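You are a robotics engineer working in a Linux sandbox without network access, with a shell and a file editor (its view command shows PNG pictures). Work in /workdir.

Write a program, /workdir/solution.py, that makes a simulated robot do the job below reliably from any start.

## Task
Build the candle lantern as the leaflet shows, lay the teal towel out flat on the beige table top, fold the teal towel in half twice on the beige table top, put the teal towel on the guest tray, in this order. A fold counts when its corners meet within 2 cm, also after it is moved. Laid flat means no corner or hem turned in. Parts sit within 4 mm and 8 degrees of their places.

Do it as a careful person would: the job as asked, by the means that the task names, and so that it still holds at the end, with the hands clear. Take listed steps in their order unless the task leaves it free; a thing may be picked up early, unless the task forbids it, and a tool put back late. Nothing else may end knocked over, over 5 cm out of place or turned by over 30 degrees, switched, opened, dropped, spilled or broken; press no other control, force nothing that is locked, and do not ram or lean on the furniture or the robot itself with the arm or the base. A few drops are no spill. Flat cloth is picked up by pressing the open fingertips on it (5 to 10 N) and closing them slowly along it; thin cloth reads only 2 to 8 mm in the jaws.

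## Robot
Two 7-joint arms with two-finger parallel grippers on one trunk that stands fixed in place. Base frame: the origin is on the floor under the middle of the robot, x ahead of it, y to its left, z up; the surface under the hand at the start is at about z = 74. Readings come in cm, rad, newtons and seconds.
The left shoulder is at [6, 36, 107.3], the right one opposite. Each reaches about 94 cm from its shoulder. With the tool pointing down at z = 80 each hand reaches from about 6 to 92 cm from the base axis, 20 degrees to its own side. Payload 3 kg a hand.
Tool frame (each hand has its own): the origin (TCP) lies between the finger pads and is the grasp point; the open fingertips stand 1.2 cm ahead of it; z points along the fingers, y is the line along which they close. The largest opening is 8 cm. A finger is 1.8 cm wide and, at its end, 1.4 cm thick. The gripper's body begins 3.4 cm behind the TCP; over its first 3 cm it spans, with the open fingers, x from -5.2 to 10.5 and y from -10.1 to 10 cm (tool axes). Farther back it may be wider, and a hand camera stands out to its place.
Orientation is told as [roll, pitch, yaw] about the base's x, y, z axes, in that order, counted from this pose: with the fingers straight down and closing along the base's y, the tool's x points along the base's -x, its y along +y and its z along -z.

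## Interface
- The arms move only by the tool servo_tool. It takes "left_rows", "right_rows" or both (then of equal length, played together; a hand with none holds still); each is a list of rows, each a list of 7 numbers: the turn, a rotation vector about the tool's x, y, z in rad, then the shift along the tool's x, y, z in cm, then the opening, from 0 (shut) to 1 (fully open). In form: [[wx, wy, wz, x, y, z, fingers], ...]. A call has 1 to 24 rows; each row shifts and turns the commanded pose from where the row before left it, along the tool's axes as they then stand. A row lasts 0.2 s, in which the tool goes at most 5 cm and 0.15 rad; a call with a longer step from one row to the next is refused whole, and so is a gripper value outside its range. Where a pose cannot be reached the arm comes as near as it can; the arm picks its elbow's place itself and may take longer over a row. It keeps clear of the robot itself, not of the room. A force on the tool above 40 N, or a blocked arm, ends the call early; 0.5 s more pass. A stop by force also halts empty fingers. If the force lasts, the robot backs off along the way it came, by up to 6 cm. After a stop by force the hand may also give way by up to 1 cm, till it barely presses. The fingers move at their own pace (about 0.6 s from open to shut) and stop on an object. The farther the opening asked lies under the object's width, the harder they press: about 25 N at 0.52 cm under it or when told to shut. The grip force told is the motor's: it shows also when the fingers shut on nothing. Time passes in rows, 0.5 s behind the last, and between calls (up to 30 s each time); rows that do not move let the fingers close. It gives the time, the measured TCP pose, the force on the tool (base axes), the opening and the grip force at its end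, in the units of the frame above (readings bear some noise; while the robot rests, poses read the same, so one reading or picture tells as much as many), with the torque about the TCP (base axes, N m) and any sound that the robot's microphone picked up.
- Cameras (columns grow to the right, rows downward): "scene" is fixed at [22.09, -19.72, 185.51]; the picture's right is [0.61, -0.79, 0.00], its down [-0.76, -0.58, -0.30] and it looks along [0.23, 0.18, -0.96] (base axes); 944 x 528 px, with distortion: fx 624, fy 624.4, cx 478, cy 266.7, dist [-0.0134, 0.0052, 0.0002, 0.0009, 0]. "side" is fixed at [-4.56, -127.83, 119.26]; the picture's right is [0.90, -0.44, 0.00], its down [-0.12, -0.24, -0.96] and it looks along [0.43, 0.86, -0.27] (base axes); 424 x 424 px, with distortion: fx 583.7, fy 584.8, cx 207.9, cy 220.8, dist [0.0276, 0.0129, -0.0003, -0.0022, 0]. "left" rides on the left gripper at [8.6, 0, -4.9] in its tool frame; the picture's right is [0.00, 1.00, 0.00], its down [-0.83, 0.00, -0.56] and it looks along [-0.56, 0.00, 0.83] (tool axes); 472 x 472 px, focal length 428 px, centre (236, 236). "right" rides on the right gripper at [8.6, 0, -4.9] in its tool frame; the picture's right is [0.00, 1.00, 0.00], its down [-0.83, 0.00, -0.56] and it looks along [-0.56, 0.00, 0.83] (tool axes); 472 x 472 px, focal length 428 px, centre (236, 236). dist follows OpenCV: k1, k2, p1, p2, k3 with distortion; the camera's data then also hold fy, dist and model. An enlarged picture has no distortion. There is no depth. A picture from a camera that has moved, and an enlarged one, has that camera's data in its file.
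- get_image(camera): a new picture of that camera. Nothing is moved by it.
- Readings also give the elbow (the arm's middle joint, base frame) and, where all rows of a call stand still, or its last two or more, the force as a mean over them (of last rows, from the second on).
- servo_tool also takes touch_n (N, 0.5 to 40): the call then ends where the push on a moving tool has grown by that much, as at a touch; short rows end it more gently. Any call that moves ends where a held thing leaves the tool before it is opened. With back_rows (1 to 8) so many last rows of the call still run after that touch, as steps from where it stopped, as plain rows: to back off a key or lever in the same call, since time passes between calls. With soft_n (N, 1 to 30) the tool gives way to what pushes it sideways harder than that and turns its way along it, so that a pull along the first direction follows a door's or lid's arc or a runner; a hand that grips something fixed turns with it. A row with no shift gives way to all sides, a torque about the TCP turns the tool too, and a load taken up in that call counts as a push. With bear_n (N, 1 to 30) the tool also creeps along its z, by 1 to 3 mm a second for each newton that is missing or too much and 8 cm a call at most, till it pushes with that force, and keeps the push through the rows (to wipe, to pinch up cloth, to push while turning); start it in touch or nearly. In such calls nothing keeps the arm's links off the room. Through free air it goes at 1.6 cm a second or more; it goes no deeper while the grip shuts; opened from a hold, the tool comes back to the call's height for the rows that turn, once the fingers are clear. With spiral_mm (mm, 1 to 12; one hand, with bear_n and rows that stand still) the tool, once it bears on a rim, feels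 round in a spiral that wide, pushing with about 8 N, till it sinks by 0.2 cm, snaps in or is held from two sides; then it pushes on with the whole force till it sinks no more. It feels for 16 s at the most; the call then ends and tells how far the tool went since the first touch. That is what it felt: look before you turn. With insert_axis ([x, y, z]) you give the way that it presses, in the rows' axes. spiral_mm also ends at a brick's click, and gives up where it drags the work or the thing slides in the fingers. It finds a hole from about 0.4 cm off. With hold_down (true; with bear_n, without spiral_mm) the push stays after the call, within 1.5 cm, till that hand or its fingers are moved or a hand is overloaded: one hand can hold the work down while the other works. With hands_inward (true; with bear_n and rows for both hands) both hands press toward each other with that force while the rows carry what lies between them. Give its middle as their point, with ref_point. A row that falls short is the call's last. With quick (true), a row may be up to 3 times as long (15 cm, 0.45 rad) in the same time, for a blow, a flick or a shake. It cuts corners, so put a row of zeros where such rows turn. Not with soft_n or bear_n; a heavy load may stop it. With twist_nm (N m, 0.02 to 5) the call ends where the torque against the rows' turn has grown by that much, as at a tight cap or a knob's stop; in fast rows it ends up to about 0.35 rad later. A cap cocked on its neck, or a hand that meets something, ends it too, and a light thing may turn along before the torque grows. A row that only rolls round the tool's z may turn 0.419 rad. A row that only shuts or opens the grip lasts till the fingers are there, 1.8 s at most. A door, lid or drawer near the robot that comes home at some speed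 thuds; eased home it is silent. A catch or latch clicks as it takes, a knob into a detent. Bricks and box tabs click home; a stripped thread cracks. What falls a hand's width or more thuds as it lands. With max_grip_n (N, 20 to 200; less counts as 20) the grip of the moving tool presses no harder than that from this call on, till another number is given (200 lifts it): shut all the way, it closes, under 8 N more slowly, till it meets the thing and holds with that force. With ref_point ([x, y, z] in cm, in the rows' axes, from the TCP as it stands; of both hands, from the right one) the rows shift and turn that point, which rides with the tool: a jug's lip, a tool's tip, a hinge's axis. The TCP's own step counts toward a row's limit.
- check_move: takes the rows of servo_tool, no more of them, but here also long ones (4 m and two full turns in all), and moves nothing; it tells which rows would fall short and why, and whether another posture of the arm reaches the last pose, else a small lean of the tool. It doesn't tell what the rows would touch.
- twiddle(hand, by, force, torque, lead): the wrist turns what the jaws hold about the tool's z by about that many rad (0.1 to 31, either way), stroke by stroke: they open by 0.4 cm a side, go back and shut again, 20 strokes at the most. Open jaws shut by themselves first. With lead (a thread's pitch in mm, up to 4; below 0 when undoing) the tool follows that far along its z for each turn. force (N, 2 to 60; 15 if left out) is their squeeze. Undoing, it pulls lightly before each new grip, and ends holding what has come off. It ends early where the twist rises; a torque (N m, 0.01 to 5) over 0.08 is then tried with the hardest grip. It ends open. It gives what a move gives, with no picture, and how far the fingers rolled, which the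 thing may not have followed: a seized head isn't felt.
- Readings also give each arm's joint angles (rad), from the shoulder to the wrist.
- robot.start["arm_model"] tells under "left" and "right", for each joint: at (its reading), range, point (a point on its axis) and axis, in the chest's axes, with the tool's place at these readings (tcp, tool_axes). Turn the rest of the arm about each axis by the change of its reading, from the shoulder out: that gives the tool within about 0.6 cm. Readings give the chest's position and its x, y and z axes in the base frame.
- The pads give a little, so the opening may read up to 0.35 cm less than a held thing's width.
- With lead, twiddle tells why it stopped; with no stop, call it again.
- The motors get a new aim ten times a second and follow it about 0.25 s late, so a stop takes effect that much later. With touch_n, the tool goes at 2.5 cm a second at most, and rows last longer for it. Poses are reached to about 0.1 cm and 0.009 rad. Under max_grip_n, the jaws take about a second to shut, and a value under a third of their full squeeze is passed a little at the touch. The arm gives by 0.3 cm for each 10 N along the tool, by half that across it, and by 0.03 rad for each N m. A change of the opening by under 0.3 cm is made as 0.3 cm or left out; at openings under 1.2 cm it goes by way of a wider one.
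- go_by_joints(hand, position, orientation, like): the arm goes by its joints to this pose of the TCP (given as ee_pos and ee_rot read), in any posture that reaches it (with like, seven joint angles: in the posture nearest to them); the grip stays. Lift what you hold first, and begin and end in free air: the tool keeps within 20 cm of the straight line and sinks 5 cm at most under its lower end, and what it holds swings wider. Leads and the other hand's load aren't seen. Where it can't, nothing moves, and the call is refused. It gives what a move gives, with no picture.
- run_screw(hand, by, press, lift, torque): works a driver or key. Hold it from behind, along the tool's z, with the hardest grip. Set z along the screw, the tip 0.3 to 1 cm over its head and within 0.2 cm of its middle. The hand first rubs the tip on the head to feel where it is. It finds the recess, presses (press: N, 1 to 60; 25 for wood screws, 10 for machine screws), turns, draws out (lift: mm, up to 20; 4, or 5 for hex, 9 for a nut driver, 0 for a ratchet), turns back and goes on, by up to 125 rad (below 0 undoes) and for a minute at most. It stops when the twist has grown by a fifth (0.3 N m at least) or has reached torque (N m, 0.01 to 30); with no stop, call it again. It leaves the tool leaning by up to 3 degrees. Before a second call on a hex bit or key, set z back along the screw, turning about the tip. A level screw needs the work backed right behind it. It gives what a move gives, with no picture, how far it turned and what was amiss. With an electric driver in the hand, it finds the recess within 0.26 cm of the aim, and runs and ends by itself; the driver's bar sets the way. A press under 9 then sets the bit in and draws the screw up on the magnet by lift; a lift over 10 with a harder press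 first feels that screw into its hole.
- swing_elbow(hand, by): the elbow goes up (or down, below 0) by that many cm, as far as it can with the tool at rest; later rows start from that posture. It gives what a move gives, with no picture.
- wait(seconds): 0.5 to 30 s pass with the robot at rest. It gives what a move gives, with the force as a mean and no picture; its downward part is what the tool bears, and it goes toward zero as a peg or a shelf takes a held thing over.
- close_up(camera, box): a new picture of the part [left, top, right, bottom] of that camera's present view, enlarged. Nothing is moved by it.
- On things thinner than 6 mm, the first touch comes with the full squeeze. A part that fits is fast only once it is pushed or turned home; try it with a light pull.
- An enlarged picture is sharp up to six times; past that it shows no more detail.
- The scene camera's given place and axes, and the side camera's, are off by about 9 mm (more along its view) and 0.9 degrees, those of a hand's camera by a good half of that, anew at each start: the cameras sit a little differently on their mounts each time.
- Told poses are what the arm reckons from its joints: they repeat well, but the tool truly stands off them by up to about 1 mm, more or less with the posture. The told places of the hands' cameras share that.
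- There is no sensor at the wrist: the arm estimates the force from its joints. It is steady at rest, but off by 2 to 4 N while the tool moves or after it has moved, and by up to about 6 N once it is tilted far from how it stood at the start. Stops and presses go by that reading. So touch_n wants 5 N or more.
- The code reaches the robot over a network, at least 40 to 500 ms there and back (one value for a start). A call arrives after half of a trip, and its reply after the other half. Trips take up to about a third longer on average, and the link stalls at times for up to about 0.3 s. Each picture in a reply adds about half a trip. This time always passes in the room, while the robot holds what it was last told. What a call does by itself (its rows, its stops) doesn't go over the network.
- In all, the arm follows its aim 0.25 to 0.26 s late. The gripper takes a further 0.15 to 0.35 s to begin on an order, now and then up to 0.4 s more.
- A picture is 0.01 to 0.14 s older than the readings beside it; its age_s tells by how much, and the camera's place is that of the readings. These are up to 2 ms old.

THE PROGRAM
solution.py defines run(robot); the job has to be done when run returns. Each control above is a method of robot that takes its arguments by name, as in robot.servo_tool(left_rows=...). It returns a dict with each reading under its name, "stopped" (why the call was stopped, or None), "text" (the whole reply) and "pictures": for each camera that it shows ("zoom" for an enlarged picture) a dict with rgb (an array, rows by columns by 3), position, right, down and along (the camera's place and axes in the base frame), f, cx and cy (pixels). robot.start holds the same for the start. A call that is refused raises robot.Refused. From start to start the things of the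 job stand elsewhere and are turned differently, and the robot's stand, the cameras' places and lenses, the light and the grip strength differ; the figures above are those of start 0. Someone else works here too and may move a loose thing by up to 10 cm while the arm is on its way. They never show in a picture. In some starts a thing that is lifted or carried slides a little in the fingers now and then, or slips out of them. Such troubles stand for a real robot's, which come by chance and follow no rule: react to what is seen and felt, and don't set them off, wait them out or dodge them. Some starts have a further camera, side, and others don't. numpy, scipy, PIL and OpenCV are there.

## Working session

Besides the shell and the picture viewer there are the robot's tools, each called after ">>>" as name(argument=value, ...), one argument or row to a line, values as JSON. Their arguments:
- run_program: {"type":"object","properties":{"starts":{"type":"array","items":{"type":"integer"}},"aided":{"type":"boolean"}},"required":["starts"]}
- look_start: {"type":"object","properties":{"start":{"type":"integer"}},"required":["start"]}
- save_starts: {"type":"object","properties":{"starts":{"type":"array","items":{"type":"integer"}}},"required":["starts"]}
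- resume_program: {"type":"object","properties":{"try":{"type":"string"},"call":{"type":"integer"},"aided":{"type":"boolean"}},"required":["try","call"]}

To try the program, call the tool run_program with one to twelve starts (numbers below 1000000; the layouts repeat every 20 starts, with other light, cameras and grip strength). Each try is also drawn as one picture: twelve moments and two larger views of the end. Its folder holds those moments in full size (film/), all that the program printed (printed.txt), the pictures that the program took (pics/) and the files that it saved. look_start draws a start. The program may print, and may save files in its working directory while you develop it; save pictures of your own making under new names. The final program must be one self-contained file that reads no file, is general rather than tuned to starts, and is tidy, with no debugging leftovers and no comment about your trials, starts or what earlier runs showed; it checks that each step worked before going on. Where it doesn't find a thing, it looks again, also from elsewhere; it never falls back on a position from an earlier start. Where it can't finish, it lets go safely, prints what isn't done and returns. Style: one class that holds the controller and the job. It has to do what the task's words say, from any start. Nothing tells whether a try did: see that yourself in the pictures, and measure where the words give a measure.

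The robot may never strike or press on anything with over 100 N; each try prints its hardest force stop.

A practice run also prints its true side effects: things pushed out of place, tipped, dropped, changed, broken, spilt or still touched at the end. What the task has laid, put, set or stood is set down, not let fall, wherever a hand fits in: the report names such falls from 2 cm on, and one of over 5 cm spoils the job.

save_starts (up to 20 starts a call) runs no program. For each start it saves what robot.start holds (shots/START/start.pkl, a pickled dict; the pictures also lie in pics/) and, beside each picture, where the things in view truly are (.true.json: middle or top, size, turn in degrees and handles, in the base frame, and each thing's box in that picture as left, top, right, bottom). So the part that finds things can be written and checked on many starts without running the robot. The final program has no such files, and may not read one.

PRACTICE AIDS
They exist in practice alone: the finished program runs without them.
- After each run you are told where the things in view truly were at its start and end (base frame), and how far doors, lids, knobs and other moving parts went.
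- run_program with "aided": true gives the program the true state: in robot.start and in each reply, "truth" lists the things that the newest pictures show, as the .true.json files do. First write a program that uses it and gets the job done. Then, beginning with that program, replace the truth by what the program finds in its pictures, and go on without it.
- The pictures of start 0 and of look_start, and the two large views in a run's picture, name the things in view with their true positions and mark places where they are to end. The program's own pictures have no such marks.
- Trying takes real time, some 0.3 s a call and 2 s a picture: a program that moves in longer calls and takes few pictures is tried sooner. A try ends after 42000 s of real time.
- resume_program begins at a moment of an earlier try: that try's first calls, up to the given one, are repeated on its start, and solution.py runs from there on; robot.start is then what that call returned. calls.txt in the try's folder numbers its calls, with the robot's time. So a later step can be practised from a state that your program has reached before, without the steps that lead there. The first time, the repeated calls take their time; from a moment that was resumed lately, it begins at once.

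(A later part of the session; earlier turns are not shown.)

```bash
cd /workdir && sed -n 330,660p src/main.py
```

```text
            return False
        self.mount[hand] = fit.x[:6]
        return True

    def views_from(self, hand, poses):
        for pose in poses:
            self.travel({hand: pose})
            yield self.look(hand)

    def find_tray(self):
        """Finds the dark tray and the pocket at its far end; returns the view that showed them."""
        spots = [(55, -40), (50, -50), (62, -30), (48, -25), (66, -48)]
        if self.tray:
            spots.insert(0, self.tray.middle)
        for view in self.views_from("right", [self.viewpoint(above(spot, 0), 55, 0.3) for spot in spots]):
            red, blue, light, seen = self.chart(view, TRAY.height)
            dark = ndimage.binary_closing(seen & (red + blue > 0.13) & (red > 0) & (light < -0.35), iterations=2)
            dark = largest(ndimage.binary_opening(ndimage.binary_fill_holes(dark), iterations=3))
            if not dark.any():
                continue
            tray = rectangle(cells(dark))
            if abs(tray.length - TRAY.length) < 2.5 and abs(tray.width - TRAY.width) < 2.5:
                tray.axis *= np.sign(tray.axis[0])
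                self.tray = tray
                self.pocket = above(tray.middle + TRAY.pocket * tray.axis, POCKET.height)
                return view
        raise RuntimeError("the tray was not found")

    def find_edges(self, views):
        """Finds the table's near and left edges, where the wood gives way to grey."""
        greys = []
        for view in views:
            red, blue, _, seen = self.chart(view, 0)
            greys.append(np.ma.masked_array(blue - red, ~seen))
        grey = np.ma.mean(np.ma.stack(greys), 0)

        def edge(band, axis, places, outward):
            profile = np.where(band.count(axis) > 25, np.ma.median(band, axis).filled(0), np.nan)
            shown = ~np.isnan(profile)
            wood = largest(ndimage.binary_closing(shown & (np.nan_to_num(profile) < 0.09), iterations=3))
            return outward * np.max(outward * places[wood])

        self.near = edge(grey[:, GRID_Y > self.tray.middle[1] + 15], 1, GRID_X, -1)
        self.wall = edge(grey[(GRID_X > self.near + 2) & (GRID_X < self.near + 32)], 0, GRID_Y, 1)

    def find_leaflet(self, views):
        """Finds the foot of the standing leaflet: a line with wood before it and paper behind it."""
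        votes = 0
        for view in views:
            red, blue, _, seen = self.chart(view, 0)
            paper = (blue - red > 0.3) & (red + blue / 2 > -0.12)
            votes = votes + seen * (1.0 * paper - (np.abs(blue - red) < 0.12))
        votes = np.sign(votes).astype(np.float32)[::2, ::2]
        offsets = lattice(*[np.arange(-65, 66) * 2 * CELL] * 2)
        best = (0, None, None)
        for angle in np.radians(np.arange(-30, 31, 1.5)):
            back = vec(math.cos(angle), math.sin(angle))
            depth, side = offsets @ back, np.abs(offsets @ across(back)) - LEAFLET.width / 2
            inside = (depth > 0) & (depth < 2) & (side < 0)
            kernel = (2.0 * inside - ((np.abs(depth) < 2) & (side < 3))).reshape(131, 131)
            scores = cv2.filter2D(votes, -1, kernel / np.abs(kernel).sum(), borderType=cv2.BORDER_CONSTANT)
            row, column = np.unravel_index(scores.argmax(), scores.shape)
            if scores.max() > best[0]:
                best = scores.max(), vec(GRID_X[2 * row], GRID_Y[2 * column]), back
        if best[0] > 0.6:
            self.leaflet = Record(foot=best[1], back=best[2])
        return best[0]

    def find_parts(self, names, views):
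        """Finds standing parts by their rims, which agree between the views only at the right height."""
        ground = lattice(np.arange(self.near + 1, self.near + 58, 0.3), np.arange(-62, self.wall, 0.3))
        shape = (len(np.unique(ground[:, 0])), -1)
        angles = np.linspace(0, 2 * math.pi, 20, endpoint=False)
        found = {}
        for name in names:
            part = PARTS[name]
            centres = np.c_[ground, np.full(len(ground), TABLE + part.height)]
            total, count = np.zeros(len(ground)), np.zeros(len(ground))
            for view in views:
                inner = ndimage.minimum_filter(view.free, 41, mode="constant")
                column, row = np.clip(self.pixels(view, centres), 0, len(inner) - 1).astype(int).T
                seen = inner[row, column] > 0
                if seen.any():
                    scores = np.zeros(len(ground))
                    scores[seen] = self.ring_scores(view, part.radii[:1], centres[seen], angles)
                    total += seen * np.log(ndimage.maximum_filter(scores.reshape(shape), 3).ravel() + 0.02)
                    count += seen
            scores = np.exp((total + math.log(0.4)) / (count + 1))
            scores[(count < 2) | (np.linalg.norm(ground - self.pocket[:2], axis=1) < 5)] = 0
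            for other, foot in {**self.places, **found}.items():
                if other in found or other not in names:
                    scores[np.linalg.norm(ground - foot[:2], axis=1) < 4] = 0
            print('   score',name,round(scores.max(),2))
            if scores.max() > 0.5:
                found[name] = above(ground[scores.argmax()], 0)
        self.places.update(found)
        return found

    def part_views(self):
        """Views of the left part of the table, where the lantern's parts are laid out."""
        left = min(self.wall - 22, 43)
        spots = [(20, left - 14), (20, left), (32, left - 3), (32, left - 17)]
        return list(self.views_from("left", [self.viewpoint(above((self.near + x, y), 0), 52, 0.45)
                                             for x, y in spots]))

    def survey(self):
        """Finds the tray, the table's edges, the leaflet and the parts, and calibrates both cameras."""
        self.travel({"left": self.viewpoint(above((46, 28), 0), 56, 0.5)})
        far_view = self.find_tray()
        self.find_edges([self.look("left")])
        views = self.part_views()
        self.find_edges(views)
        for shift in (0, 8, -8):
            spot = above((self.near + 34 + shift, self.tray.middle[1] + 26), 0)
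            views += self.views_from("right", [self.viewpoint(spot, 52, 0.3)])
            self.find_leaflet(views)
            if self.leaflet:
                break
        else:
            raise RuntimeError("the leaflet was not found")
        self.find_parts(list(PARTS), views[:4])
        for _ in range(3):
            poses = [self.viewpoint(self.pocket, *stance)
                     for stance in ((19, 0.4, 0), (10, 0, 0), (13, 0, 1.3), (18, 0, 0.2), (13, 0, -1.5))]
            poses = [pose for pose in poses if self.strain("right", *pose[:2]) < 1]
            if self.calibrate("right", POCKET.radii, self.pocket, [far_view, *self.views_from("right", poses)]):
                break
            far_view = self.find_tray()
        else:
            raise RuntimeError("the tray's pocket was not found")
        self.find_tray()
        self.park("right")
        for name in sorted(self.places, key=lambda name: np.linalg.norm(self.places[name][:2] - (55, 25))):
            rim = self.places[name] + (0, 0, PARTS[name].height)
            poses = [self.viewpoint(rim, 20, *stance) for stance in ((0.2, -1.0), (0.2, 0), (0.2, 1.0), (0, 0.5))]
            poses = [pose for pose in poses if self.strain("left", *pose[:2]) < 1 and self.room(*pose[:2]) > 2]
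            if len(poses) > 2 and self.calibrate("left", PARTS[name].radii, rim, list(self.views_from("left", poses[:3]))):
                break

    def find_towel(self, view, height=0.4):
        """The towel's outline in a view: its points, area and rectangle, and its tips, sharpest first."""
        red, blue, _, seen = self.chart(view, height)
        mask = ndimage.binary_opening(seen & (red + blue / 2 < -0.15) & (red < -0.2))
        mask = largest(ndimage.binary_fill_holes(ndimage.binary_closing(mask, iterations=2)))
        points = cells(mask)
        if len(points) * CELL ** 2 < 15:
            return None
        disc = cv2.getStructuringElement(cv2.MORPH_ELLIPSE, (25, 25)).astype(np.float32)
        angles = 360 * cv2.filter2D((mask | ~seen).astype(np.float32), -1, disc / disc.sum())
        rim = mask & ~ndimage.binary_erosion(mask) & (angles < 155)
        tips = []
        for angle, point in sorted(zip(angles[rim], cells(rim)), key=lambda pair: pair[0]):
            if all(np.linalg.norm(point - tip.point) > 2.6 for tip in tips):
                inward = unit(points[np.linalg.norm(points - point, axis=1) < 4.5].mean(0) - point)
                tips.append(Record(point=point, inward=inward, angle=float(angle)))
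        return Record(points=points, area=len(points) * CELL ** 2, tips=tips, box=rectangle(points),
                      whole=not (ndimage.binary_dilation(mask, iterations=3) & ~seen).any())

    # ------------------------------------------------------------------ the lantern

    def sight_ring(self, hand, radii, guess, axes):
        """Hovers over a ring and measures its centre, always from the same place in the tool's axes."""
        for _ in range(3):
            self.travel({hand: (guess - axes @ (2.5, 0, 13), axes)})
            view = self.look(hand)
            centre, score = self.fit_ring(view, radii, guess, 2.0)
            if score < 0.45:
                return None, view
            if np.linalg.norm(centre - guess) < 0.8:
                break
            guess = centre
        return centre, view

    def foot_offset(self, view, name):
        """How far along the tool's x a held part's foot stands, by the arc that faces the camera."""
        part, (position, axes) = PARTS[name], self.pose[view.hand]
        angles = heading(axes[:, 0]) + np.linspace(-1.15, 1.15, 48)
        foot, score = self.fit_ring(view, part.radii[:1], position - (0, 0, part.grip), 0.9, angles=angles)
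        return (foot - position)[:2] @ axes[:2, 0] if score > 0.4 else None

    def search(self, name):
        """Looks for a part that is not where it was, first on the left and then round the tray."""
        self.places.pop(name, None)
        self.park("right")
        if self.find_parts([name], self.part_views()):
            return
        self.park("left")
        spots = [(20, 50), (32, 44), (32, 26), (20, 22), (20, 4), (32, 0)]
        poses = [self.viewpoint(above((self.near + x, min(self.tray.middle[1] + y, 10)), 0), 52, 0.4) for x, y in spots]
        if not self.find_parts([name], list(self.views_from("right", poses))):
            raise RuntimeError(f"the {name} was not found standing")

    def part_stance(self, hand, name, foot, pitches):
        yaws = {yaw: 0.4 * abs(yaw) for yaw in np.arange(-1.8, 1.81, 0.2)}
        return self.stance(hand, foot + (0, 0, PARTS[name].grip), yaws, pitches, ignore=name)

    def pick(self, hand, name):
        """Takes a part by its sides and lifts it a little. It looks twice on the way down."""
        part, foot = PARTS[name], self.places[name]
        stance = self.part_stance(hand, name, foot, (0, 0.15, 0.3, 0.45, -0.15) if hand == "left" else (0,))
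        self.opening[hand] = OPEN
        rim, _ = self.sight_ring(hand, part.radii, foot + (0, 0, part.height), stance.axes)
        if rim is not None:
            self.move({hand: [(rim + (0, 0, 6),), (rim + (0, 0, 3),)]}, 3)
            nearer, score = self.fit_ring(self.look(hand), part.radii, rim, 1.0)
        if rim is None or score < 0.4 or np.linalg.norm(nearer - rim) > 0.6:
            del self.places[name]
            raise RuntimeError(f"the {name} is no longer where it was")
        self.places[name] = foot = rim - (0, 0, part.height)
        grip = foot + (0, 0, part.grip)
        if self.move({hand: [(grip,)]}, 0.5, touch_n=9) and self.at(hand)[2] > grip[2] + 0.4:
            raise RuntimeError(f"the fingers met something on the way down to the {name}")
        self.fingers([hand], [0])
        if not -0.6 < self.gap(hand) - 2 * part.radii[0] < 0.3:
            raise RuntimeError(f"the fingers missed the {name}")
        self.held[hand] = name
        expected = (foot - self.at(hand))[:2] @ self.pose[hand][1][:2, 0]
        seen = self.foot_offset(self.look(hand), name) if hand == "right" else None
        del self.places[name]
        self.rise([hand], 1.5, 1.0)
        return Record(pitch=stance.pitch, bias=seen - expected if seen is not None and abs(seen - expected) < 0.35 else 0)

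    def free_spot(self, hands):
        """A place on the table, away from the other things, that these hands reach."""
        def freedom(xy):
            gaps = [np.linalg.norm(xy - foot[:2]) - 9 for foot in self.places.values()]
            gaps.append(np.linalg.norm(self.heap - xy, axis=1).min() - 5)
            gaps += [4 - 2 * self.strain(hand, above(xy, height), attitude()) for hand in hands for height in (3, 20)]
            return min(gaps) - 0.02 * np.linalg.norm(xy - self.at(hands[0])[:2]) - 0.2 * max(0, xy[1] - 14)

        spots = lattice(self.near + np.arange(7, 29, 2), np.arange(self.tray.middle[1] + 20, self.wall - 14, 2))
        return above(max(spots, key=freedom), 0)

    def set_down(self, hand, foot, pitch=0.0):
        name = self.held[hand]
        grip = foot + (0, 0, PARTS[name].grip)
        axes = self.part_stance(hand, name, foot, (pitch,)).axes
        self.travel({hand: (grip + (0, 0, 10), axes)})
        self.move({hand: [(grip + (0, 0, 1.5),)]}, 3)
        self.move({hand: [(grip - (0, 0, 0.6),)]}, 0.3, touch_n=6)
        self.fingers([hand], [OPEN])
        self.held[hand], self.places[name] = None, foot
        self.rise([hand], 12)

    def insert(self, name, bias):
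        """Lowers the held part into its seat, lets go once it is home, and checks how it stands."""
        part, cup = PARTS[name], PARTS["cup"]
        radii, height = (POCKET.radii, POCKET.height) if name == "cup" else (cup.radii, cup.seat + cup.height)
        axes = attitude()
        self.travel({"right": (above(self.pocket[:2] - 14 * self.tray.axis + (0, 15), part.grip + 9), axes)})
        for _ in range(4):
            target, view = self.sight_ring("right", radii, above(self.pocket, height), axes)
            if target is None:
                raise RuntimeError(f"the seat of the {name} is no longer where it was")
            self.pocket = above(target, POCKET.height)
            offset = self.foot_offset(view, name)
            if offset is None or abs(offset - bias) > 0.7:
                raise RuntimeError(f"the {name} has slid in the fingers")
            home = above(target - (offset - bias) * axes[:, 0], part.seat + part.grip)
            self.move({"right": [(above(home, part.lip + part.grip + 3),), (above(home, part.lip + part.grip + 1),)]}, 2.5)
            self.move({"right": [(home - (0, 0, 0.5),)]}, 0.4, touch_n=6)
            if 0.35 < self.at("right")[2] - home[2] < 2.3:
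                self.fingers(["right"], [0, 0], bear_n=8, spiral_mm=3)
            if abs(self.at("right")[2] - home[2]) < 0.35:
                break
            self.rise(["right"], part.lip + 1, 1.5)
        else:
            raise RuntimeError(f"the {name} does not go into its seat")
        self.fingers(["right"], [OPEN])
        self.held["right"], self.places[name] = None, above(target, part.seat)
        self.move({"right": [(above(self.at("right"), part.seat + part.height + 3),)]}, 2)
        if not self.seated(name):
            raise RuntimeError(f"the {name} does not stand in its seat")
        del self.places[name]

    def seated(self, name):
        part = PARTS[name]
        rim, _ = self.sight_ring("right", part.radii, above(self.pocket, part.seat + part.height), attitude())
        return rim is not None and np.linalg.norm((rim - self.pocket)[:2]) < 0.55

    def build_lantern(self):
        self.survey()
        self.heap = self.look_at_towel().points[::20]
        for name in PARTS:
            for _ in range(6):
                try:
                    if name not in self.places:
                        self.search(name)
                    if self.strain("right", self.places[name] + (3, 3, 20), attitude()) > 0:
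                        self.park("right")
                        pitch = self.pick("left", name).pitch
                        self.set_down("left", self.free_spot(HANDS), pitch)
                    self.park("left")
                    self.insert(name, self.pick("right", name).bias)
                    break
                except RuntimeError as trouble:
                    print(f"Setback: {trouble}")
                    self.let_go()
                    self.park("left")
                    self.find_tray()
            else:
                raise RuntimeError(f"the {name} could not be put in its place")

    # ------------------------------------------------------------------ the towel

    @property
    def bench(self):
        """The free stretch of table between the tray, the leaflet and the robot."""
        right = self.tray.middle[1] + (np.abs(self.tray.axis) @ (TRAY.width, TRAY.length)) / 2
        ends = [self.leaflet.foot + side * LEAFLET.width / 2 * across(self.leaflet.back) for side in (-1, 1)]
        return Record(near=max(self.near + 2.5, 31), far=min(end[0] for end in ends), right=right,
                      middle=max(0, right + 29.5))

    def look_at_towel(self, spot=None, height=58):
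        """Looks for the towel with the right hand, moving on till it sees all of it."""
        bench = self.bench
        self.park("left")
        middle = vec(bench.near + 14, bench.middle)
        spots = [middle if spot is None else spot, middle + (8, -25), middle + (8, 15), self.tray.middle]
        towel = None
        for _ in range(5):
            pose = self.viewpoint(above(spots.pop(0) + (0.11 * height, 0), 0), height, 0.4)
            pose[0][1] = min(pose[0][1], 14)
            self.travel({"right": pose})
            towel = self.find_towel(self.look("right")) or towel
            if towel and towel.whole:
                break
            if towel:
                spots.insert(0, towel.box.middle)
                height = 60
            if not spots:
```

```bash
cd /workdir && sed -n 660,990p src/main.py
```

```text
            if not spots:
                break
        if not towel:
            raise RuntimeError("the towel was not found")
        return towel

    def pinch(self, grips, opening=5.0, force=10.0, layers=1, start=6.5):
        """Presses the open fingertips on the cloth and closes them slowly along it; grips maps each
        hand to a spot and its axes. Returns the hands that came up without that many layers."""
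        self.move({hand: [(above(xy, start + 3), axes, opening), (above(xy, start),)]
                   for hand, (xy, axes) in grips.items()}, 3)
        resting = np.mean([self.state[hand + "_wrist_force"][2] for hand in grips])
        self.move({hand: [(above(xy, 1.05 + TOWEL.thick * layers ** 0.85),)] for hand, (xy, _) in grips.items()},
                  0.5, touch_n=8)
        openings = [opening] * 3 + list(np.arange(opening - 0.36, 0.65 + 0.55 * layers, -0.36)) + [0]
        while self.fingers(grips, openings, bear_n=force + float(np.clip(resting - 0.5, -1.5, 2.5))) and len(openings) > 1:
            widest = max(self.gap(hand) for hand in grips)
            openings = [value for value in openings[1:-1] if value < widest - 0.1] + [0]
        for hand in grips:
            self.opening[hand], self.held[hand] = 0, "towel"
        goals = {hand: [(self.at(hand) + (0, 0, 2.5),)] for hand in grips}
        try:
            self.move(goals, 1.5)
        except RuntimeError:
            self.move(goals, 1.5)
        missed = [hand for hand in grips if self.gap(hand) < {1: 0.15, 2: 0.85, 4: 1.3}[layers]]
        for hand in missed:
            self.held[hand] = None
        return missed

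    def release(self, hands, opening=4.0, pull=vec(0, 0)):
        self.play({hand: [(self.at(hand) + (*(pull * share), 0), self.pose[hand][1], opening * share)
                          for share in (1 / 3, 2 / 3, 1, 1)] for hand in hands})
        for hand in hands:
            self.held[hand] = None
        self.rise(hands, 8)

    def check_hold(self, hands):
        if any(self.gap(hand) < 0.1 for hand in hands):
            raise RuntimeError("the towel slipped out of the fingers")

    def tip_grip(self, hand, tip, closing, inset=3.2, turn=0.0):
        """Where and how to pinch a tip, the fingers closing about along the given direction."""
        xy = tip.point + inset * tip.inward
        yaws = {}
        for flip, (skew, cost) in itertools.product((-1, 1), ((0, 0), (-0.4, 1), (0.4, 1), (-0.8, 2), (0.8, 2), (1.57, 3))):
            yaw = wrap(heading(closing) + flip * math.pi / 2 + skew)
            yaws[yaw] = cost + 0.5 * abs(wrap(yaw + turn + 0.3)) + 3 * max(0, abs(wrap(yaw + turn)) - 1.9)
        stance = self.stance(hand, above(xy, 1.6), yaws)
        stance.xy = xy
        return stance

    def take_tip(self, hand, tip):
        """Pinches a tip of the towel after a closer look; returns the way the cloth ran from it."""
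        for attempt in range(4):
            grip = self.tip_grip(hand, tip, tip.inward)
            self.travel({hand: (above(tip.point + 2 * tip.inward, 16), grip.axes, OPEN)})
            towel = self.find_towel(self.look(hand))
            tips = [seen for seen in (towel.tips if towel else []) if np.linalg.norm(seen.point - tip.point) < 4 + attempt]
            if not tips:
                break
            tip = min(tips, key=lambda seen: np.linalg.norm(seen.point - tip.point) + seen.angle / 30)
            grip = self.tip_grip(hand, tip, across(tip.inward) if attempt % 2 else tip.inward, 3.2 + 0.6 * attempt)
            if not self.pinch({hand: (grip.xy, grip.axes)}, 6.0 if attempt else 5.0):
                return wrap(heading(tip.inward) - grip.yaw)
        raise RuntimeError("a tip of the towel could not be pinched")

    def stretch(self, span, yaws):
        """Lifts the towel with both hands and draws it taut; returns how far apart the hands are."""
        bench = self.bench
        self.move({hand: [(above(self.at(hand), max(12, self.at(hand)[2] - TABLE)),),
                          (above((bench.near + 22, bench.middle + SIDE[hand] * span / 2), 34), attitude(yaws[hand]))]
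                   for hand in HANDS})
        for _ in range(3):
            self.check_hold(HANDS)
            self.move({hand: [(above((bench.near + 22, bench.middle + SIDE[hand] * 27), 34),)] for hand in HANDS},
                      0.5, touch_n=5)
            span = self.at("left")[1] - self.at("right")[1]
            if span > 53 or self.state["right_wrist_force"][1] - self.state["left_wrist_force"][1] > 4:
                break
        self.check_hold(HANDS)
        return span

    def drape(self, ends, way, length, run, low):
        """Lays hanging cloth of that length down while drawing it along a way; ends maps each hand to the
        spot and axes where it stops. The hem meets the table in motion, so that it trails out."""
        self.move({hand: [(above(self.at(hand), max(length + 2, self.at(hand)[2] - TABLE)),),
                          (above(xy - way * run, length + 1.2), axes)] for hand, (xy, axes) in ends.items()}, 3)
        self.note(self.robot.wait(seconds=1.5))
        self.check_hold(ends)
        curve = [(run - 3, length + 0.3), (run - 11, length - 2.5), (min(0.45 * length, 0.4 * run), 0.6 * length),
                 (3, low + 2.2), (0, low)]
        self.move({hand: [(above(xy - way * back, height),) for back, height in curve]
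                   for hand, (xy, _) in ends.items()}, 4.8)

    def spread(self, span, yaws):
        """Lays the towel, held taut in both hands, out on the bench from the far side to the near."""
        bench, ends = self.bench, {}
        for hand in HANDS:
            xy = vec(bench.near + 2.5, bench.middle + SIDE[hand] * (span - 1.2) / 2)
            ends[hand] = xy, self.stance(hand, above(xy, 2.4), {yaws[hand]: 0}).axes
        self.drape(ends, vec(-1, 0), 26.5, min(33, bench.far - bench.near - 3), 2.4)
        self.release(HANDS)

    def spread_by_diagonal(self, towel):
        """Hangs the towel by a tip and takes the tip that hangs lowest, till both are opposite corners."""
        bench = self.bench
        x, y = max(bench.near + 16, 46), bench.middle

        def hand_for(tip):
            return "left" if tip.point[1] > y + 4 else "right"

        if not towel.tips:
            raise RuntimeError("the towel shows no tip to take")
        tip = min(towel.tips, key=lambda tip: tip.angle / 25 + self.tip_grip(hand_for(tip), tip, tip.inward).cost)
        hand = hand_for(tip)
        self.park(OTHER[hand])
        runs = {hand: self.take_tip(hand, tip)}
        self.rise([hand], 6)
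        for _ in range(4):
            free, side = OTHER[hand], SIDE[hand]
            paths = {hand: [(above((x, y - side * 8), 58), attitude(0, -0.9))]}
            if self.held[free]:
                paths[free] = [(above((x, y - side * 22), 22), attitude())]
                self.move(paths)
                self.move({free: [(self.at(free) + (0, -side * 3, 2), None, 5.0)]})
                self.held[free] = None
                self.park(free)
            else:
                self.move(paths)
                self.note(self.robot.wait(seconds=0.5))
            self.move({hand: [(above((x, y + side * 6), 40), attitude(0, -0.6)), (above((x, y + side * 27), 22), attitude())],
                       free: [(), self.viewpoint(above((x, y - side * 6), 0), 40, 0.3)]})
            self.check_hold([hand])
            tail = self.find_towel(self.look(free))
            if not tail or not tail.tips:
                raise RuntimeError("the towel's hanging end was not found")
            runs[free] = self.take_tip(free, min(tail.tips, key=lambda tip: side * tip.point[1]))
            yaws = {key: float(np.clip(wrap(-SIDE[key] * math.pi / 2 - runs[key]), -1.5, 1.5)) for key in HANDS}
            span = self.stretch(np.linalg.norm(self.at("left") - self.at("right")), yaws)
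            if span > 45:
                break
            hand = free
        self.spread(span, yaws)

    def long_edge(self, towel):
        """The two tips that most look like the ends of a long edge, with a grip for each; or None."""
        choices = []
        for left, right in itertools.permutations([tip for tip in towel.tips if tip.angle < 135], 2):
            edge = left.point - right.point
            misfit = np.linalg.norm(edge) - TOWEL.length
            if edge[1] > 25 and -5 < misfit < 2.5:
                turn = math.pi / 2 - heading(edge)
                tips = {"left": left, "right": right}
                grips = {hand: self.tip_grip(hand, tips[hand], across(edge), turn=turn) for hand in HANDS}
                cost = abs(misfit) + sum(abs(tips[hand].angle - 108) / 10 + grips[hand].cost / 2 for hand in HANDS)
                choices.append(Record(cost=cost + 0.02 * (left.point[0] + right.point[0]), tips=tips, grips=grips, turn=turn))
        return min(choices, key=lambda choice: choice.cost, default=None)

    def spread_by_edge(self, edge):
        grips = {hand: (grip.xy, grip.axes) for hand, grip in edge.grips.items()}
        self.travel({hand: (above(xy, 20), axes, 5.0) for hand, (xy, axes) in grips.items()})
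        missed = HANDS
        for extra in (0, 0.9, 1.8):
            missed = self.pinch({hand: (grips[hand][0] + extra * edge.tips[hand].inward, grips[hand][1])
                                 for hand in missed}, 5.0 + extra / 2, start=4.5)
            if not missed:
                break
        else:
            raise RuntimeError("a corner of the towel could not be pinched")
        yaws = {hand: wrap(grip.yaw + edge.turn) for hand, grip in edge.grips.items()}
        self.spread(self.stretch(min(np.linalg.norm(self.at("left") - self.at("right")), 38), yaws), yaws)

    def lies_flat(self, towel):
        """Whether the outline is that of the whole towel, with four square corners, all on the table."""
        box = towel.box
        corners = [box.middle + a * box.length / 2 * box.axis + b * box.width / 2 * across(box.axis)
                   for a in (-1, 1) for b in (-1, 1)]
        square = all(any(tip.angle < 124 and np.linalg.norm(tip.point - corner) < 2.2 for tip in towel.tips)
                     for corner in corners)
        return (square and towel.area > 0.965 * TOWEL.length * TOWEL.width and abs(box.axis[1]) > 0.85
                and towel.points[:, 0].min() > self.near - 0.3)

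    def flatten(self):
        """Spreads the towel till it lies flat; returns its outline."""
        edge_tries = 0
        for _ in range(10):
            towel = self.look_at_towel()
            if self.lies_flat(towel):
                return towel
            try:
                edge = self.long_edge(towel) if edge_tries < 3 else None
                edge_tries = edge_tries + 1 if edge else 0
                if edge:
                    self.spread_by_edge(edge)
                else:
                    self.spread_by_diagonal(towel)
            except RuntimeError as trouble:
                print(f"Setback: {trouble}")
                self.let_go()
        raise RuntimeError("the towel could not be laid flat")

    @staticmethod
    def midline(towel, along):
        """The point half way across the towel, so far to the left of its middle; and its long axis."""
        axis = towel.box.axis * np.sign(towel.box.axis[1])
        lengthwise, crosswise = ((towel.points - towel.box.middle) @ np.c_[axis, across(axis)]).T
        band = crosswise[np.abs(lengthwise - along) < 2]
        return towel.box.middle + along * axis + band.mean() * across(axis), axis

    def check_fold(self, towel, length, width):
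        if not (-3 < towel.box.length - length < 2.2 and -2 < towel.box.width - width < 2.0
                and towel.area > 0.88 * towel.box.length * towel.box.width):
            raise RuntimeError(f"the folded towel measures {towel.box.length:.1f} by {towel.box.width:.1f} cm")

    def fold_lengthwise(self, towel):
        """Lifts the towel by its long midline, so that it hangs double, and lays it down so."""
        bench, grips, ends = self.bench, {}, {}
        reach, nose = TOWEL.length / 2 - 4, max(self.near + 7, 37)
        for hand in HANDS:
            xy, axis = self.midline(towel, SIDE[hand] * reach)
            grips[hand] = xy - TUNE.shift1 * across(axis), attitude(heading(axis) - math.pi)
            ends[hand] = vec(nose, bench.middle + SIDE[hand] * reach), attitude(-math.pi / 2)
        self.travel({hand: (above(xy, 18), axes, TUNE.gap1) for hand, (xy, axes) in grips.items()})
        if self.pinch(grips, TUNE.gap1, start=3.2):
            raise RuntimeError("the towel's midline could not be pinched")
        self.drape(ends, vec(-1, 0), 14.6, min(23.6, bench.far - 2 - nose), 3.0)
        self.release(HANDS, pull=vec(-TUNE.pull1, 0))
        strip = self.look_at_towel(vec(nose + 7, bench.middle), 54)
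        self.check_fold(strip, TOWEL.length, TOWEL.width / 2)
        return strip

    def fold_crosswise(self, strip):
        """Lifts the strip by its middle and lays it down with the new fold toward the tray."""
        middle, axis = self.midline(strip, 0)
        xy = middle + TUNE.shift2 * axis - TUNE.hem2 * across(axis)
        axes = attitude(heading(axis) - math.pi / 2)
        self.travel({"right": (above(xy, 16), axes, TUNE.gap2)})
        if self.pinch({"right": (xy, axes)}, TUNE.gap2, TUNE.force2, layers=2, start=3.8):
            raise RuntimeError("the pinch did not take both layers")
        end = vec(xy[0], self.bench.right + 8)
        self.drape({"right": (end, attitude())}, vec(0, -1), 22.4, min(31.4, 17 - end[1]), TUNE.end2)
        self.release(["right"], 5.0, vec(0, -TUNE.pull2))
        packet = self.look_at_towel(end + (0, 10), 42)
        self.check_fold(packet, TOWEL.length / 2, TOWEL.width / 2)
        return packet

    def put_on_tray(self, packet):
        """Lifts the folded towel near its fold and lays it into the tray's bay, away from the lantern."""
        xy, axis = self.midline(packet, 7 - packet.box.length / 2)
        axes = attitude(heading(axis) - math.pi / 2)
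        self.travel({"right": (above(xy, 16), axes, 7.4)})
        if self.pinch({"right": (xy, axes)}, 7.4, 11.0, layers=4, start=5.5):
            raise RuntimeError("the pinch did not take all four layers")
        bay = self.tray.middle + TRAY.bay * self.tray.axis

        def over_bay(along, height):
            return above(bay + along * self.tray.axis, height)

        self.move({"right": [(above(xy + 2 * axis, 9),), (above(xy + 5 * axis, 19),),
                             (over_bay(2, 20) + (0, 12, 0), attitude(heading(self.tray.axis) - math.pi / 2)),
                             (over_bay(4, 19.5),), (over_bay(7, 18.2),)]}, 2.5)
        self.note(self.robot.wait(seconds=1.5))
        self.check_hold(["right"])
        self.move({"right": [(over_bay(*point),) for point in ((5.5, 17.4), (0.5, 14.7), (-3.8, 7.5), (-5.2, 5.2))]}, 3)
        self.move({"right": [(over_bay(-5.2, 3.4),)]}, 0.5, touch_n=7)
        self.fingers(["right"], [0, 0, *np.linspace(2.4, OPEN, 10), OPEN], bear_n=7)
        self.held["right"] = None
        self.rise(["right"], 8, 2)
        packet = self.look_at_towel(bay, 42)
        self.check_fold(packet, TOWEL.length / 2, TOWEL.width / 2)
        extent = np.abs((packet.points - bay) @ np.c_[self.tray.axis, across(self.tray.axis)]).max(0)
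        if np.any(extent > np.array(TRAY.bay_size) / 2 + 1):
            raise RuntimeError("the towel does not lie within the tray")

    def serve_towel(self):
        for _ in range(4):
            towel = self.flatten()
            try:
                self.put_on_tray(self.fold_crosswise(self.fold_lengthwise(towel)))
                return
            except RuntimeError as trouble:
                print(f"Setback: {trouble}")
                self.let_go()
        raise RuntimeError("the towel could not be folded and laid on the tray")

    # ------------------------------------------------------------------ the job

    def let_go(self):
        """Sets down whatever the hands still hold and lifts them clear."""
        for hand in HANDS:
            if self.gap(hand) < 0.1:
                self.held[hand] = None
            if self.held[hand] in PARTS:
                self.set_down(hand, self.free_spot([hand]), math.asin(self.pose[hand][1][2, 0]))
        holding = [hand for hand in HANDS if self.held[hand]]
        if holding:
            bench = self.bench
            spots = {hand: (bench.near + 10, bench.middle + SIDE[hand] * 14) for hand in holding}
            self.travel({hand: (above(xy, 20), attitude()) for hand, xy in spots.items()})
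            self.move({hand: [(above(xy, 4),)] for hand, xy in spots.items()}, 0.5, touch_n=8)
            self.release(holding)
        for hand in HANDS:
            if self.at(hand)[2] < TABLE + 16:
                if 0.1 < self.gap(hand) < OPEN - 0.5:
                    self.fingers([hand], [min(OPEN, self.gap(hand) + 3)])
                self.rise([hand], 10)

    def run(self):
        steps = [("the lantern", self.build_lantern), ("the towel", self.serve_towel)]
        while steps:
            try:
                steps[0][1]()
                steps.pop(0)
            except (RuntimeError, self.robot.Refused) as trouble:
                print(f"Not done: {' and '.join(name for name, _ in steps)} ({trouble}).")
                self.let_go()
                return
        self.park("right")
        print("Done: the lantern is built and the folded towel lies on the tray.")


def run(robot):
    Job(robot).run()
```

```bash
cd /workdir && cat dev/spy.py && cat tools/tl.py && cat dev/x2.py && ls runs/016_start21 && ls runs/016_start21/* | head -120
```

```text
# ---------------- development logging ----------------
import sys as _sys, pickle as _pickle, traceback as _tb, time as _time
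_CAP=620
def _f(x,n=2):
    if isinstance(x,(float,np.floating)): return f'{x:.{n}f}'
    if isinstance(x,np.ndarray): return '['+' '.join(_f(float(v),n) for v in x.ravel())+']' if x.size<=8 else '#'
    if isinstance(x,Record):
        if hasattr(x,'picture'): return f'v{x.n}'
        if hasattr(x,'area'): return f'towel(area {x.area:.0f} {x.box.length:.1f}x{x.box.width:.1f} at {_f(x.box.middle,1)} ax {_f(x.box.axis)} {"" if x.whole else "CUT "}tips '+' '.join(f'{_f(t.point,0)}{t.angle:.0f}' for t in x.tips[:7])+')'
        return '('+' '.join(f'{k}={_f(v,n)}' for k,v in vars(x).items() if k not in('axes','grips'))+')'
    if isinstance(x,dict): return '{'+' '.join(f'{str(k)[:3]}:{_f(v,n)}' for k,v in x.items())+'}'
    if isinstance(x,(list,tuple)): return '('+' '.join(_f(v,n) for v in x[:8])+')'
    return str(x)
class _Spy:
    def __init__(s,r):
        s.r=r; s.start=r.start; s.Refused=r.Refused; s.truth={}; s.n=0; s.calls=0; s.take(r.start); s.stack=[]; s.job=None
    def take(s,x):
        for t in x.get('truth') or []: s.truth[t['name']+('_top' if 'top' in t else '')]=t
    def __getattr__(s,name):
        def call(**k):
            if s.job.state['t']>_CAP: raise TimeoutError('cap')
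            s.calls+=1; x=getattr(s.r,name)(**k); s.take(x)
            if name=='get_image':
                s.n+=1; p=dict(x['pictures'][k['camera']]); tag=s.stack[-2] if len(s.stack)>1 else 'x'
                _pickle.dump((p,x.get('truth'),{**{a:b for a,b in s.job.state.items() if a not in('pictures','truth','arm_model')},'hand':k['camera'],'mount':dict(s.job.mount),'wood':dict(s.job.wood)}),open(f'p{s.n:03d}_{tag}_{k["camera"][0]}.pkl','wb'))
            elif x.get('stopped') and 'as was asked' not in x['stopped']: print(f'   !! #{s.calls} {x["stopped"][:110]}')
            return x
        return call
def _tw(spy):
    t=spy.truth.get('teal towel',{}); K=np.array(t.get('own_corners') or [])
    if not len(K): return ''
    return ' '.join(_f(k-[0,0,74],1) for k in K)+f" open {t.get('lies_open')}"
def _wrap(name,truth=None,pose=False):
    fn=getattr(Job,name)
    def w(self,*a,**k):
        spy=self.robot; spy.stack.append(name); out='?'
        try:
            r=fn(self,*a,**k); out=_f(r); 
            if name=='look': r.n=spy.n
            return r
        except RuntimeError as e: out='RAISED '+str(e)[:60]; raise
        finally:
            spy.stack.pop()
            if name!='look':
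                st=self.state; ex=truth(self,spy,*a) if truth else ''
                if pose: ex+=' | '+' '.join(f"{h[0].upper()}{_f(np.array(st[h+'_ee_pos']),1)} g{st[h+'_finger_gap']} f{_f(np.array(st[h+'_wrist_force']),0)}" for h in HANDS if self.at(h)[2]<110 or self.held[h])
                print(f"{st['t']:.0f}s #{spy.calls} {' '*len(spy.stack)}{name} {' '.join(_f(x,1) for x in a if isinstance(x,(str,float)) or hasattr(x,'picture'))} -> {out} {ex}",flush=True)
    setattr(Job,name,w)
_N={'cup':'brass candle cup','candle':'votive candle','chimney':'amber glass chimney'}
def _tp(spy,n):
    t=spy.truth.get(_N.get(n,n)); return f"T{t['centre']} tilt {t.get('tilt')} yaw {t.get('yaw')}" if t else ''
_fl=Job.look
def _look(self,hand):
    spy=self.robot; spy.stack.append('look'); v=_fl(self,hand); spy.stack.pop(); v.n=spy.n; return v
Job.look=_look
_wrap('find_tray',lambda j,s:_f(j.tray)+_tp(s,'guest tray'))
_wrap('find_edges',lambda j,s,v:f"near {j.near:.1f} wall {j.wall:.1f} T{s.truth.get('beige table top_top',{}).get('top')}")
_wrap('find_leaflet',lambda j,s,v:_f(j.leaflet)+_tp(s,'leaflet'))
_wrap('find_parts',lambda j,s,n,v:' '.join(_tp(s,k).split(' tilt')[0] for k in n))
_wrap('calibrate',lambda j,s,h,*a:_f(j.mount[h],3))
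_wrap('fit_ring'); _wrap('foot_offset'); _wrap('sight_ring'); _wrap('search'); _wrap('free_spot'); _wrap('part_views'); _wrap('survey')
_wrap('pick',lambda j,s,h,n:_tp(s,n),True); _wrap('set_down',None,True); _wrap('insert',lambda j,s,n,b:_tp(s,n)+_tp(s,'guest tray'),True)
_wrap('look_at_towel',lambda j,s,*a:f'v{s.n} T '+_tw(s)); _wrap('pinch',lambda j,s,*a:_tw(s),True); _wrap('take_tip'); _wrap('stretch',None,True); _wrap('drape',lambda j,s,*a:_tw(s),True)
for _n in('long_edge','lies_flat','spread_by_diagonal','spread_by_edge','fold_lengthwise','fold_crosswise','put_on_tray','let_go','seated'): _wrap(_n)
_fg=Job.fingers
def _fingers(self,hands,op,**o):
    p=self.at('right').copy(); r=_fg(self,hands,op,**o)
    if 'spiral_mm' in o: print('   SPIRAL from',_f(p),'by',_f(self.at('right')-p))
    return r
Job.fingers=_fingers
_mv=Job.move
def _move(self,paths,*a,**o):
    r=_mv(self,paths,*a,**o)
    for h,p in paths.items():
        g=[w[0] for w in p if len(w) and w[0] is not None]
        if g and 'touch_n' not in o and np.linalg.norm(g[-1]-self.at(h))>1: print('   SHORT',h,self.robot.stack[-1:],_f(g[-1],1),_f(self.at(h),1),self.state[h+'_joint angles'])
    if self.state['left_elbow'][1]>(self.wall or 60)-9: print('   ELBOW',self.state['left_elbow'])
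    return r
Job.move=_move
_LAY={61.33:0,64.05:1,62.8:2,56.39:3,51.23:4,55.45:5,56.58:6,61.77:7,47.97:8,50.57:9,60.44:10,56.5:11,63.5:12,52.71:13,64.25:14,55.01:15,53.52:16,52.31:17,56.28:18,60.8:19}
def _layout(j): return _LAY.get(j.robot.start['left_ee_pos'][0],-1)
def _job(j): j.run()
def run(robot):
    out=_sys.stdout; _sys.stdout=open('log.txt','w'); spy=_Spy(robot); j=spy.job=Job(spy); t0=_time.time()
    try: _job(j)
    except Exception: _tb.print_exc(file=_sys.stdout)
    print('END',j.state['t'],'real',int(_time.time()-t0)); _sys.stdout.close(); _sys.stdout=out
import sys,re
for d in sys.argv[1:]:
    print('==',d.split('/')[-1]); n=0
    for l in open(d+'/log.txt'):
        if 'look_at_towel' in l: n+=1
        if n<2 or re.search('lies_flat  -> False|spread_by_\w+  -> None|fit_ring|long_edge  -> None|let_go|drape|take_tip .* -> [-0-9]',l): continue
        l=l.rstrip(); l=re.sub(r' f\[.*?\]','',l); l=re.sub(r'(\d+)\.\d\d',r'\1',l) if 'long_edge' in l else l
        l=re.sub(r' inward=\[.*?\]| angle=\d+|point=| ax \[.*?\]','',l)
        if ' pinch ' in l: l=re.sub(r'(-> \(.*?\)).*\|',r'\1',l)
        if 'stretch' in l: l=re.sub(r'[LR]\[.*?\]','',l)
        l=l.replace('look_at_towel  -> towel','LOOK').replace('stopped in row','row').replace('; the commanded pose is now the measured one','')
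        l=re.sub(r'\[(-?\d+)\.\d (-?\d+)\.\d (-?\d+)\.\d\]',r'[\1 \2 \3]',l)
        print(re.sub(' +',' ',l)[:220])
def _job(j):
    order=[0,1,2,4,5,6,8,11,13,14,17,18]; L=_layout(j); i=order.index(L) if L in order else 0
    TUNE.pull1,TUNE.gap2,TUNE.force2=[(0,7,10),(1.5,5.5,10),(3,4.5,10),(0,5.5,14),(1.5,4.5,14),(3,7,14)][i%6]
    if i>=6: TUNE.gap1=5.0; TUNE.pull2=2.0; TUNE.shift2=0.2
    print('layout',L,_f(TUNE))
    Job.check_fold=lambda *a:None
    j.build_lantern()
    for k in range(2):
        t=j.flatten()
        try: j.put_on_tray(j.fold_crosswise(j.fold_lengthwise(t))); break
        except RuntimeError as e: print(e); j.let_go(); TUNE.gap2=7.0
calls.txt
film
film.png
log.txt
p001_find_tray_r.pkl
p002_survey_l.pkl
p003_part_views_l.pkl
p004_part_views_l.pkl
p005_part_views_l.pkl
p006_part_views_l.pkl
p007_survey_r.pkl
p008_survey_r.pkl
p009_survey_r.pkl
p010_survey_r.pkl
p011_survey_r.pkl
p012_survey_r.pkl
p013_find_tray_r.pkl
p014_survey_l.pkl
p015_survey_l.pkl
p016_survey_l.pkl
p017_look_at_towel_r.pkl
p018_sight_ring_l.pkl
p019_pick_l.pkl
p020_sight_ring_r.pkl
p021_pick_r.pkl
p022_pick_r.pkl
p023_sight_ring_r.pkl
p024_sight_ring_r.pkl
p025_sight_ring_l.pkl
p026_sight_ring_l.pkl
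p027_pick_l.pkl
p028_sight_ring_r.pkl
p029_pick_r.pkl
p030_pick_r.pkl
p031_sight_ring_r.pkl
p032_sight_ring_r.pkl
p033_sight_ring_l.pkl
p034_sight_ring_l.pkl
p035_pick_l.pkl
p036_sight_ring_r.pkl
p037_pick_r.pkl
p038_pick_r.pkl
p039_sight_ring_r.pkl
p040_sight_ring_r.pkl
p041_look_at_towel_r.pkl
p042_take_tip_r.pkl
p043_spread_by_diagonal_l.pkl
p044_take_tip_l.pkl
p045_take_tip_l.pkl
p046_look_at_towel_r.pkl
p047_take_tip_l.pkl
p048_spread_by_diagonal_r.pkl
p049_take_tip_r.pkl
p050_look_at_towel_r.pkl
p051_look_at_towel_r.pkl
p052_look_at_towel_r.pkl
p053_look_at_towel_r.pkl
p054_look_at_towel_r.pkl
pics
printed.txt
solution.py
runs/016_start21/calls.txt
runs/016_start21/film.png
runs/016_start21/log.txt
runs/016_start21/p001_find_tray_r.pkl
runs/016_start21/p002_survey_l.pkl
runs/016_start21/p003_part_views_l.pkl
runs/016_start21/p004_part_views_l.pkl
runs/016_start21/p005_part_views_l.pkl
runs/016_start21/p006_part_views_l.pkl
runs/016_start21/p007_survey_r.pkl
runs/016_start21/p008_survey_r.pkl
runs/016_start21/p009_survey_r.pkl
runs/016_start21/p010_survey_r.pkl
runs/016_start21/p011_survey_r.pkl
runs/016_start21/p012_survey_r.pkl
runs/016_start21/p013_find_tray_r.pkl
runs/016_start21/p014_survey_l.pkl
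runs/016_start21/p015_survey_l.pkl
runs/016_start21/p016_survey_l.pkl
runs/016_start21/p017_look_at_towel_r.pkl
runs/016_start21/p018_sight_ring_l.pkl
runs/016_start21/p019_pick_l.pkl
runs/016_start21/p020_sight_ring_r.pkl
runs/016_start21/p021_pick_r.pkl
runs/016_start21/p022_pick_r.pkl
runs/016_start21/p023_sight_ring_r.pkl
runs/016_start21/p024_sight_ring_r.pkl
runs/016_start21/p025_sight_ring_l.pkl
runs/016_start21/p026_sight_ring_l.pkl
runs/016_start21/p027_pick_l.pkl
runs/016_start21/p028_sight_ring_r.pkl
runs/016_start21/p029_pick_r.pkl
runs/016_start21/p030_pick_r.pkl
runs/016_start21/p031_sight_ring_r.pkl
runs/016_start21/p032_sight_ring_r.pkl
runs/016_start21/p033_sight_ring_l.pkl
runs/016_start21/p034_sight_ring_l.pkl
runs/016_start21/p035_pick_l.pkl
runs/016_start21/p036_sight_ring_r.pkl
runs/016_start21/p037_pick_r.pkl
runs/016_start21/p038_pick_r.pkl
runs/016_start21/p039_sight_ring_r.pkl
runs/016_start21/p040_sight_ring_r.pkl
runs/016_start21/p041_look_at_towel_r.pkl
runs/016_start21/p042_take_tip_r.pkl
runs/016_start21/p043_spread_by_diagonal_l.pkl
runs/016_start21/p044_take_tip_l.pkl
runs/016_start21/p045_take_tip_l.pkl
runs/016_start21/p046_look_at_towel_r.pkl
runs/016_start21/p047_take_tip_l.pkl
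runs/016_start21/p048_spread_by_diagonal_r.pkl
runs/016_start21/p049_take_tip_r.pkl
runs/016_start21/p050_look_at_towel_r.pkl
runs/016_start21/p051_look_at_towel_r.pkl
runs/016_start21/p052_look_at_towel_r.pkl
runs/016_start21/p053_look_at_towel_r.pkl
runs/016_start21/p054_look_at_towel_r.pkl
runs/016_start21/printed.txt
runs/016_start21/solution.py

runs/016_start21/film:
00_0s.png
01_24s.png
02_50s.png
03_89s.png
04_115s.png
05_145s.png
06_185s.png
07_232s.png
08_294s.png
09_410s.png
10_511s.png
11_599s.png

runs/016_start21/pics:
000_left.json
000_left.png
000_right.json
000_right.png
000_scene.json
000_scene.png
000_side.json
000_side.png
003_right.json
003_right.png
004_left.json
004_left.png
007_left.json
007_left.png
009_left.json
009_left.png
012_left.json
012_left.png
015_left.json
015_left.png
017_right.json
017_right.png
020_right.json
020_right.png
022_right.json
022_right.png
025_right.json
025_right.png
027_right.json
027_right.png
030_right.json
030_right.png
033_right.json
033_right.png
037_left.json
037_left.png
039_left.json
039_left.png
042_left.json
042_left.png
046_right.json
046_right.png
050_left.json
050_left.png
052_left.json
```

```bash
cd /workdir && python3 tools/tl.py runs/016_start21 | cut -c1-260 | grep -v '^ *File\|^Traceback' | head -120
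```

```text
== 016_start21
263s #137 LOOK(area 359 23.9x22.9 at [50.9 -7.4] tips [49 -22]108 [38 -4]110 [60 0]114 [61 -3]118 [36 -8]126 [42 -2]131 [59 -9]134) v41 T [45 -1 0] [59 0 0] [49 -21 0] [38 -3 1] open 0.29
280s #143 pinch 5.0 -> () R[50 -18 77] g0.45
 !! #154 row 3 (left hand): the held thing left the tool
309s #155 pinch 5.0 -> (left) L[52 -2 78] g0.0 R[47 -27 96] g0.45
330s #161 pinch 6.0 -> () L[52 -2 77] g0.66 R[47 -27 96] g0.45
339s #164 stretch 30.8 -> 45.68 | g0.63 g0.45
360s #173 LOOK(area 628 51.7x22.0 at [40.3 -2.7] tips [31 23]69 [47 -12]112 [51 9]117 [29 -24]139 [34 -28]143) v46 T [30 23 0] [51 8 1] [33 -28 0] [47 -12 0] open 0.5
380s #180 pinch 5.0 -> () L[31 20 78] g0.32
408s #191 pinch 5.0 -> () L[47 27 96] g0.28 R[47 -7 77] g0.84
414s #193 stretch 38.9 -> 46.92 | g0.28 g0.8
439s #202 LOOK(area 764 52.8x24.3 at [39.3 -2.5] tips [28 24]76 [47 -15]104 [51 10]112 [28 -27]134 [33 -28]143) v50 T [27 24 1] [51 9 1] [32 -28 0] [46 -15 1] open 0.6
439s #202 long_edge -> (cost=6 tips={lef:([51 9]) rig:([27 -26])} turn=0)
460s #207 pinch 5.0 -> () L[48 8 77] g0.63 R[30 -24 78] g0.63
465s #209 stretch -> 40.58 | g0.59 g0.63
484s #217 LOOK(area 1297 44.8x30.5 at [43.7 -0.2] tips [57 -23]101 [30 22]105 [28 -21]114 [58 21]121) v51 T [58 21 0] [29 22 0] [27 -21 0] [56 -22 1] open 0.99
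484s #217 lies_flat -> True
505s #222 pinch 6.0 -> () L[44 18 77] g0.45 R[42 -18 77] g0.45
526s #230 LOOK(area 654 44.9x16.4 at [43.3 -0.2] tips [36 -23]98 [35 21]111 [50 22]115 [49 -22]118) v52 T [49 22 0] [49 22 0] [49 -22 0] [49 -21 1] open 0.5
526s #230 fold_lengthwise -> towel(area 654 44.9x16.4 at [43.3 -0.2] tips [36 -23]98 [35 21]111 [50 22]115 [49 -22]118)
541s #235 pinch -> () R[45 0 77] g1.36
555s #242 LOOK(area 365 25.4x15.7 at [45.0 -15.2] tips [51 -3]109 [37 -26]112 [53 -6]113 [51 -28]117 [38 -4]119) v53 T [52 -6 1] [51 -6 1] [50 -3 0] [53 -6 0] open 0.27
555s #242 fold_crosswise -> towel(area 365 25.4x15.7 at [45.0 -15.2] tips [51 -3]109 [37 -26]112 [53 -6]113 [51 -28]117 [38 -4]119)
569s #247 pinch 7.4 11.0 -> () R[44 -20 78] g1.54
598s #256 LOOK(area 327 22.2x16.4 at [47.0 -43.3] tips [36 -50]104 [58 -36]109 [37 -36]115 [57 -51]129) v54 T [56 -50 2] [56 -49 2] [56 -47 0] [53 -46 0] open 0.22
598s #256 put_on_tray -> None
END 598.4 real 2625/workdir/tools/tl.py:6: SyntaxWarning: invalid escape sequence '\w'
  if n<2 or re.search('lies_flat  -> False|spread_by_\w+  -> None|fit_ring|long_edge  -> None|let_go|drape|take_tip .* -> [-0-9]',l): continue
```

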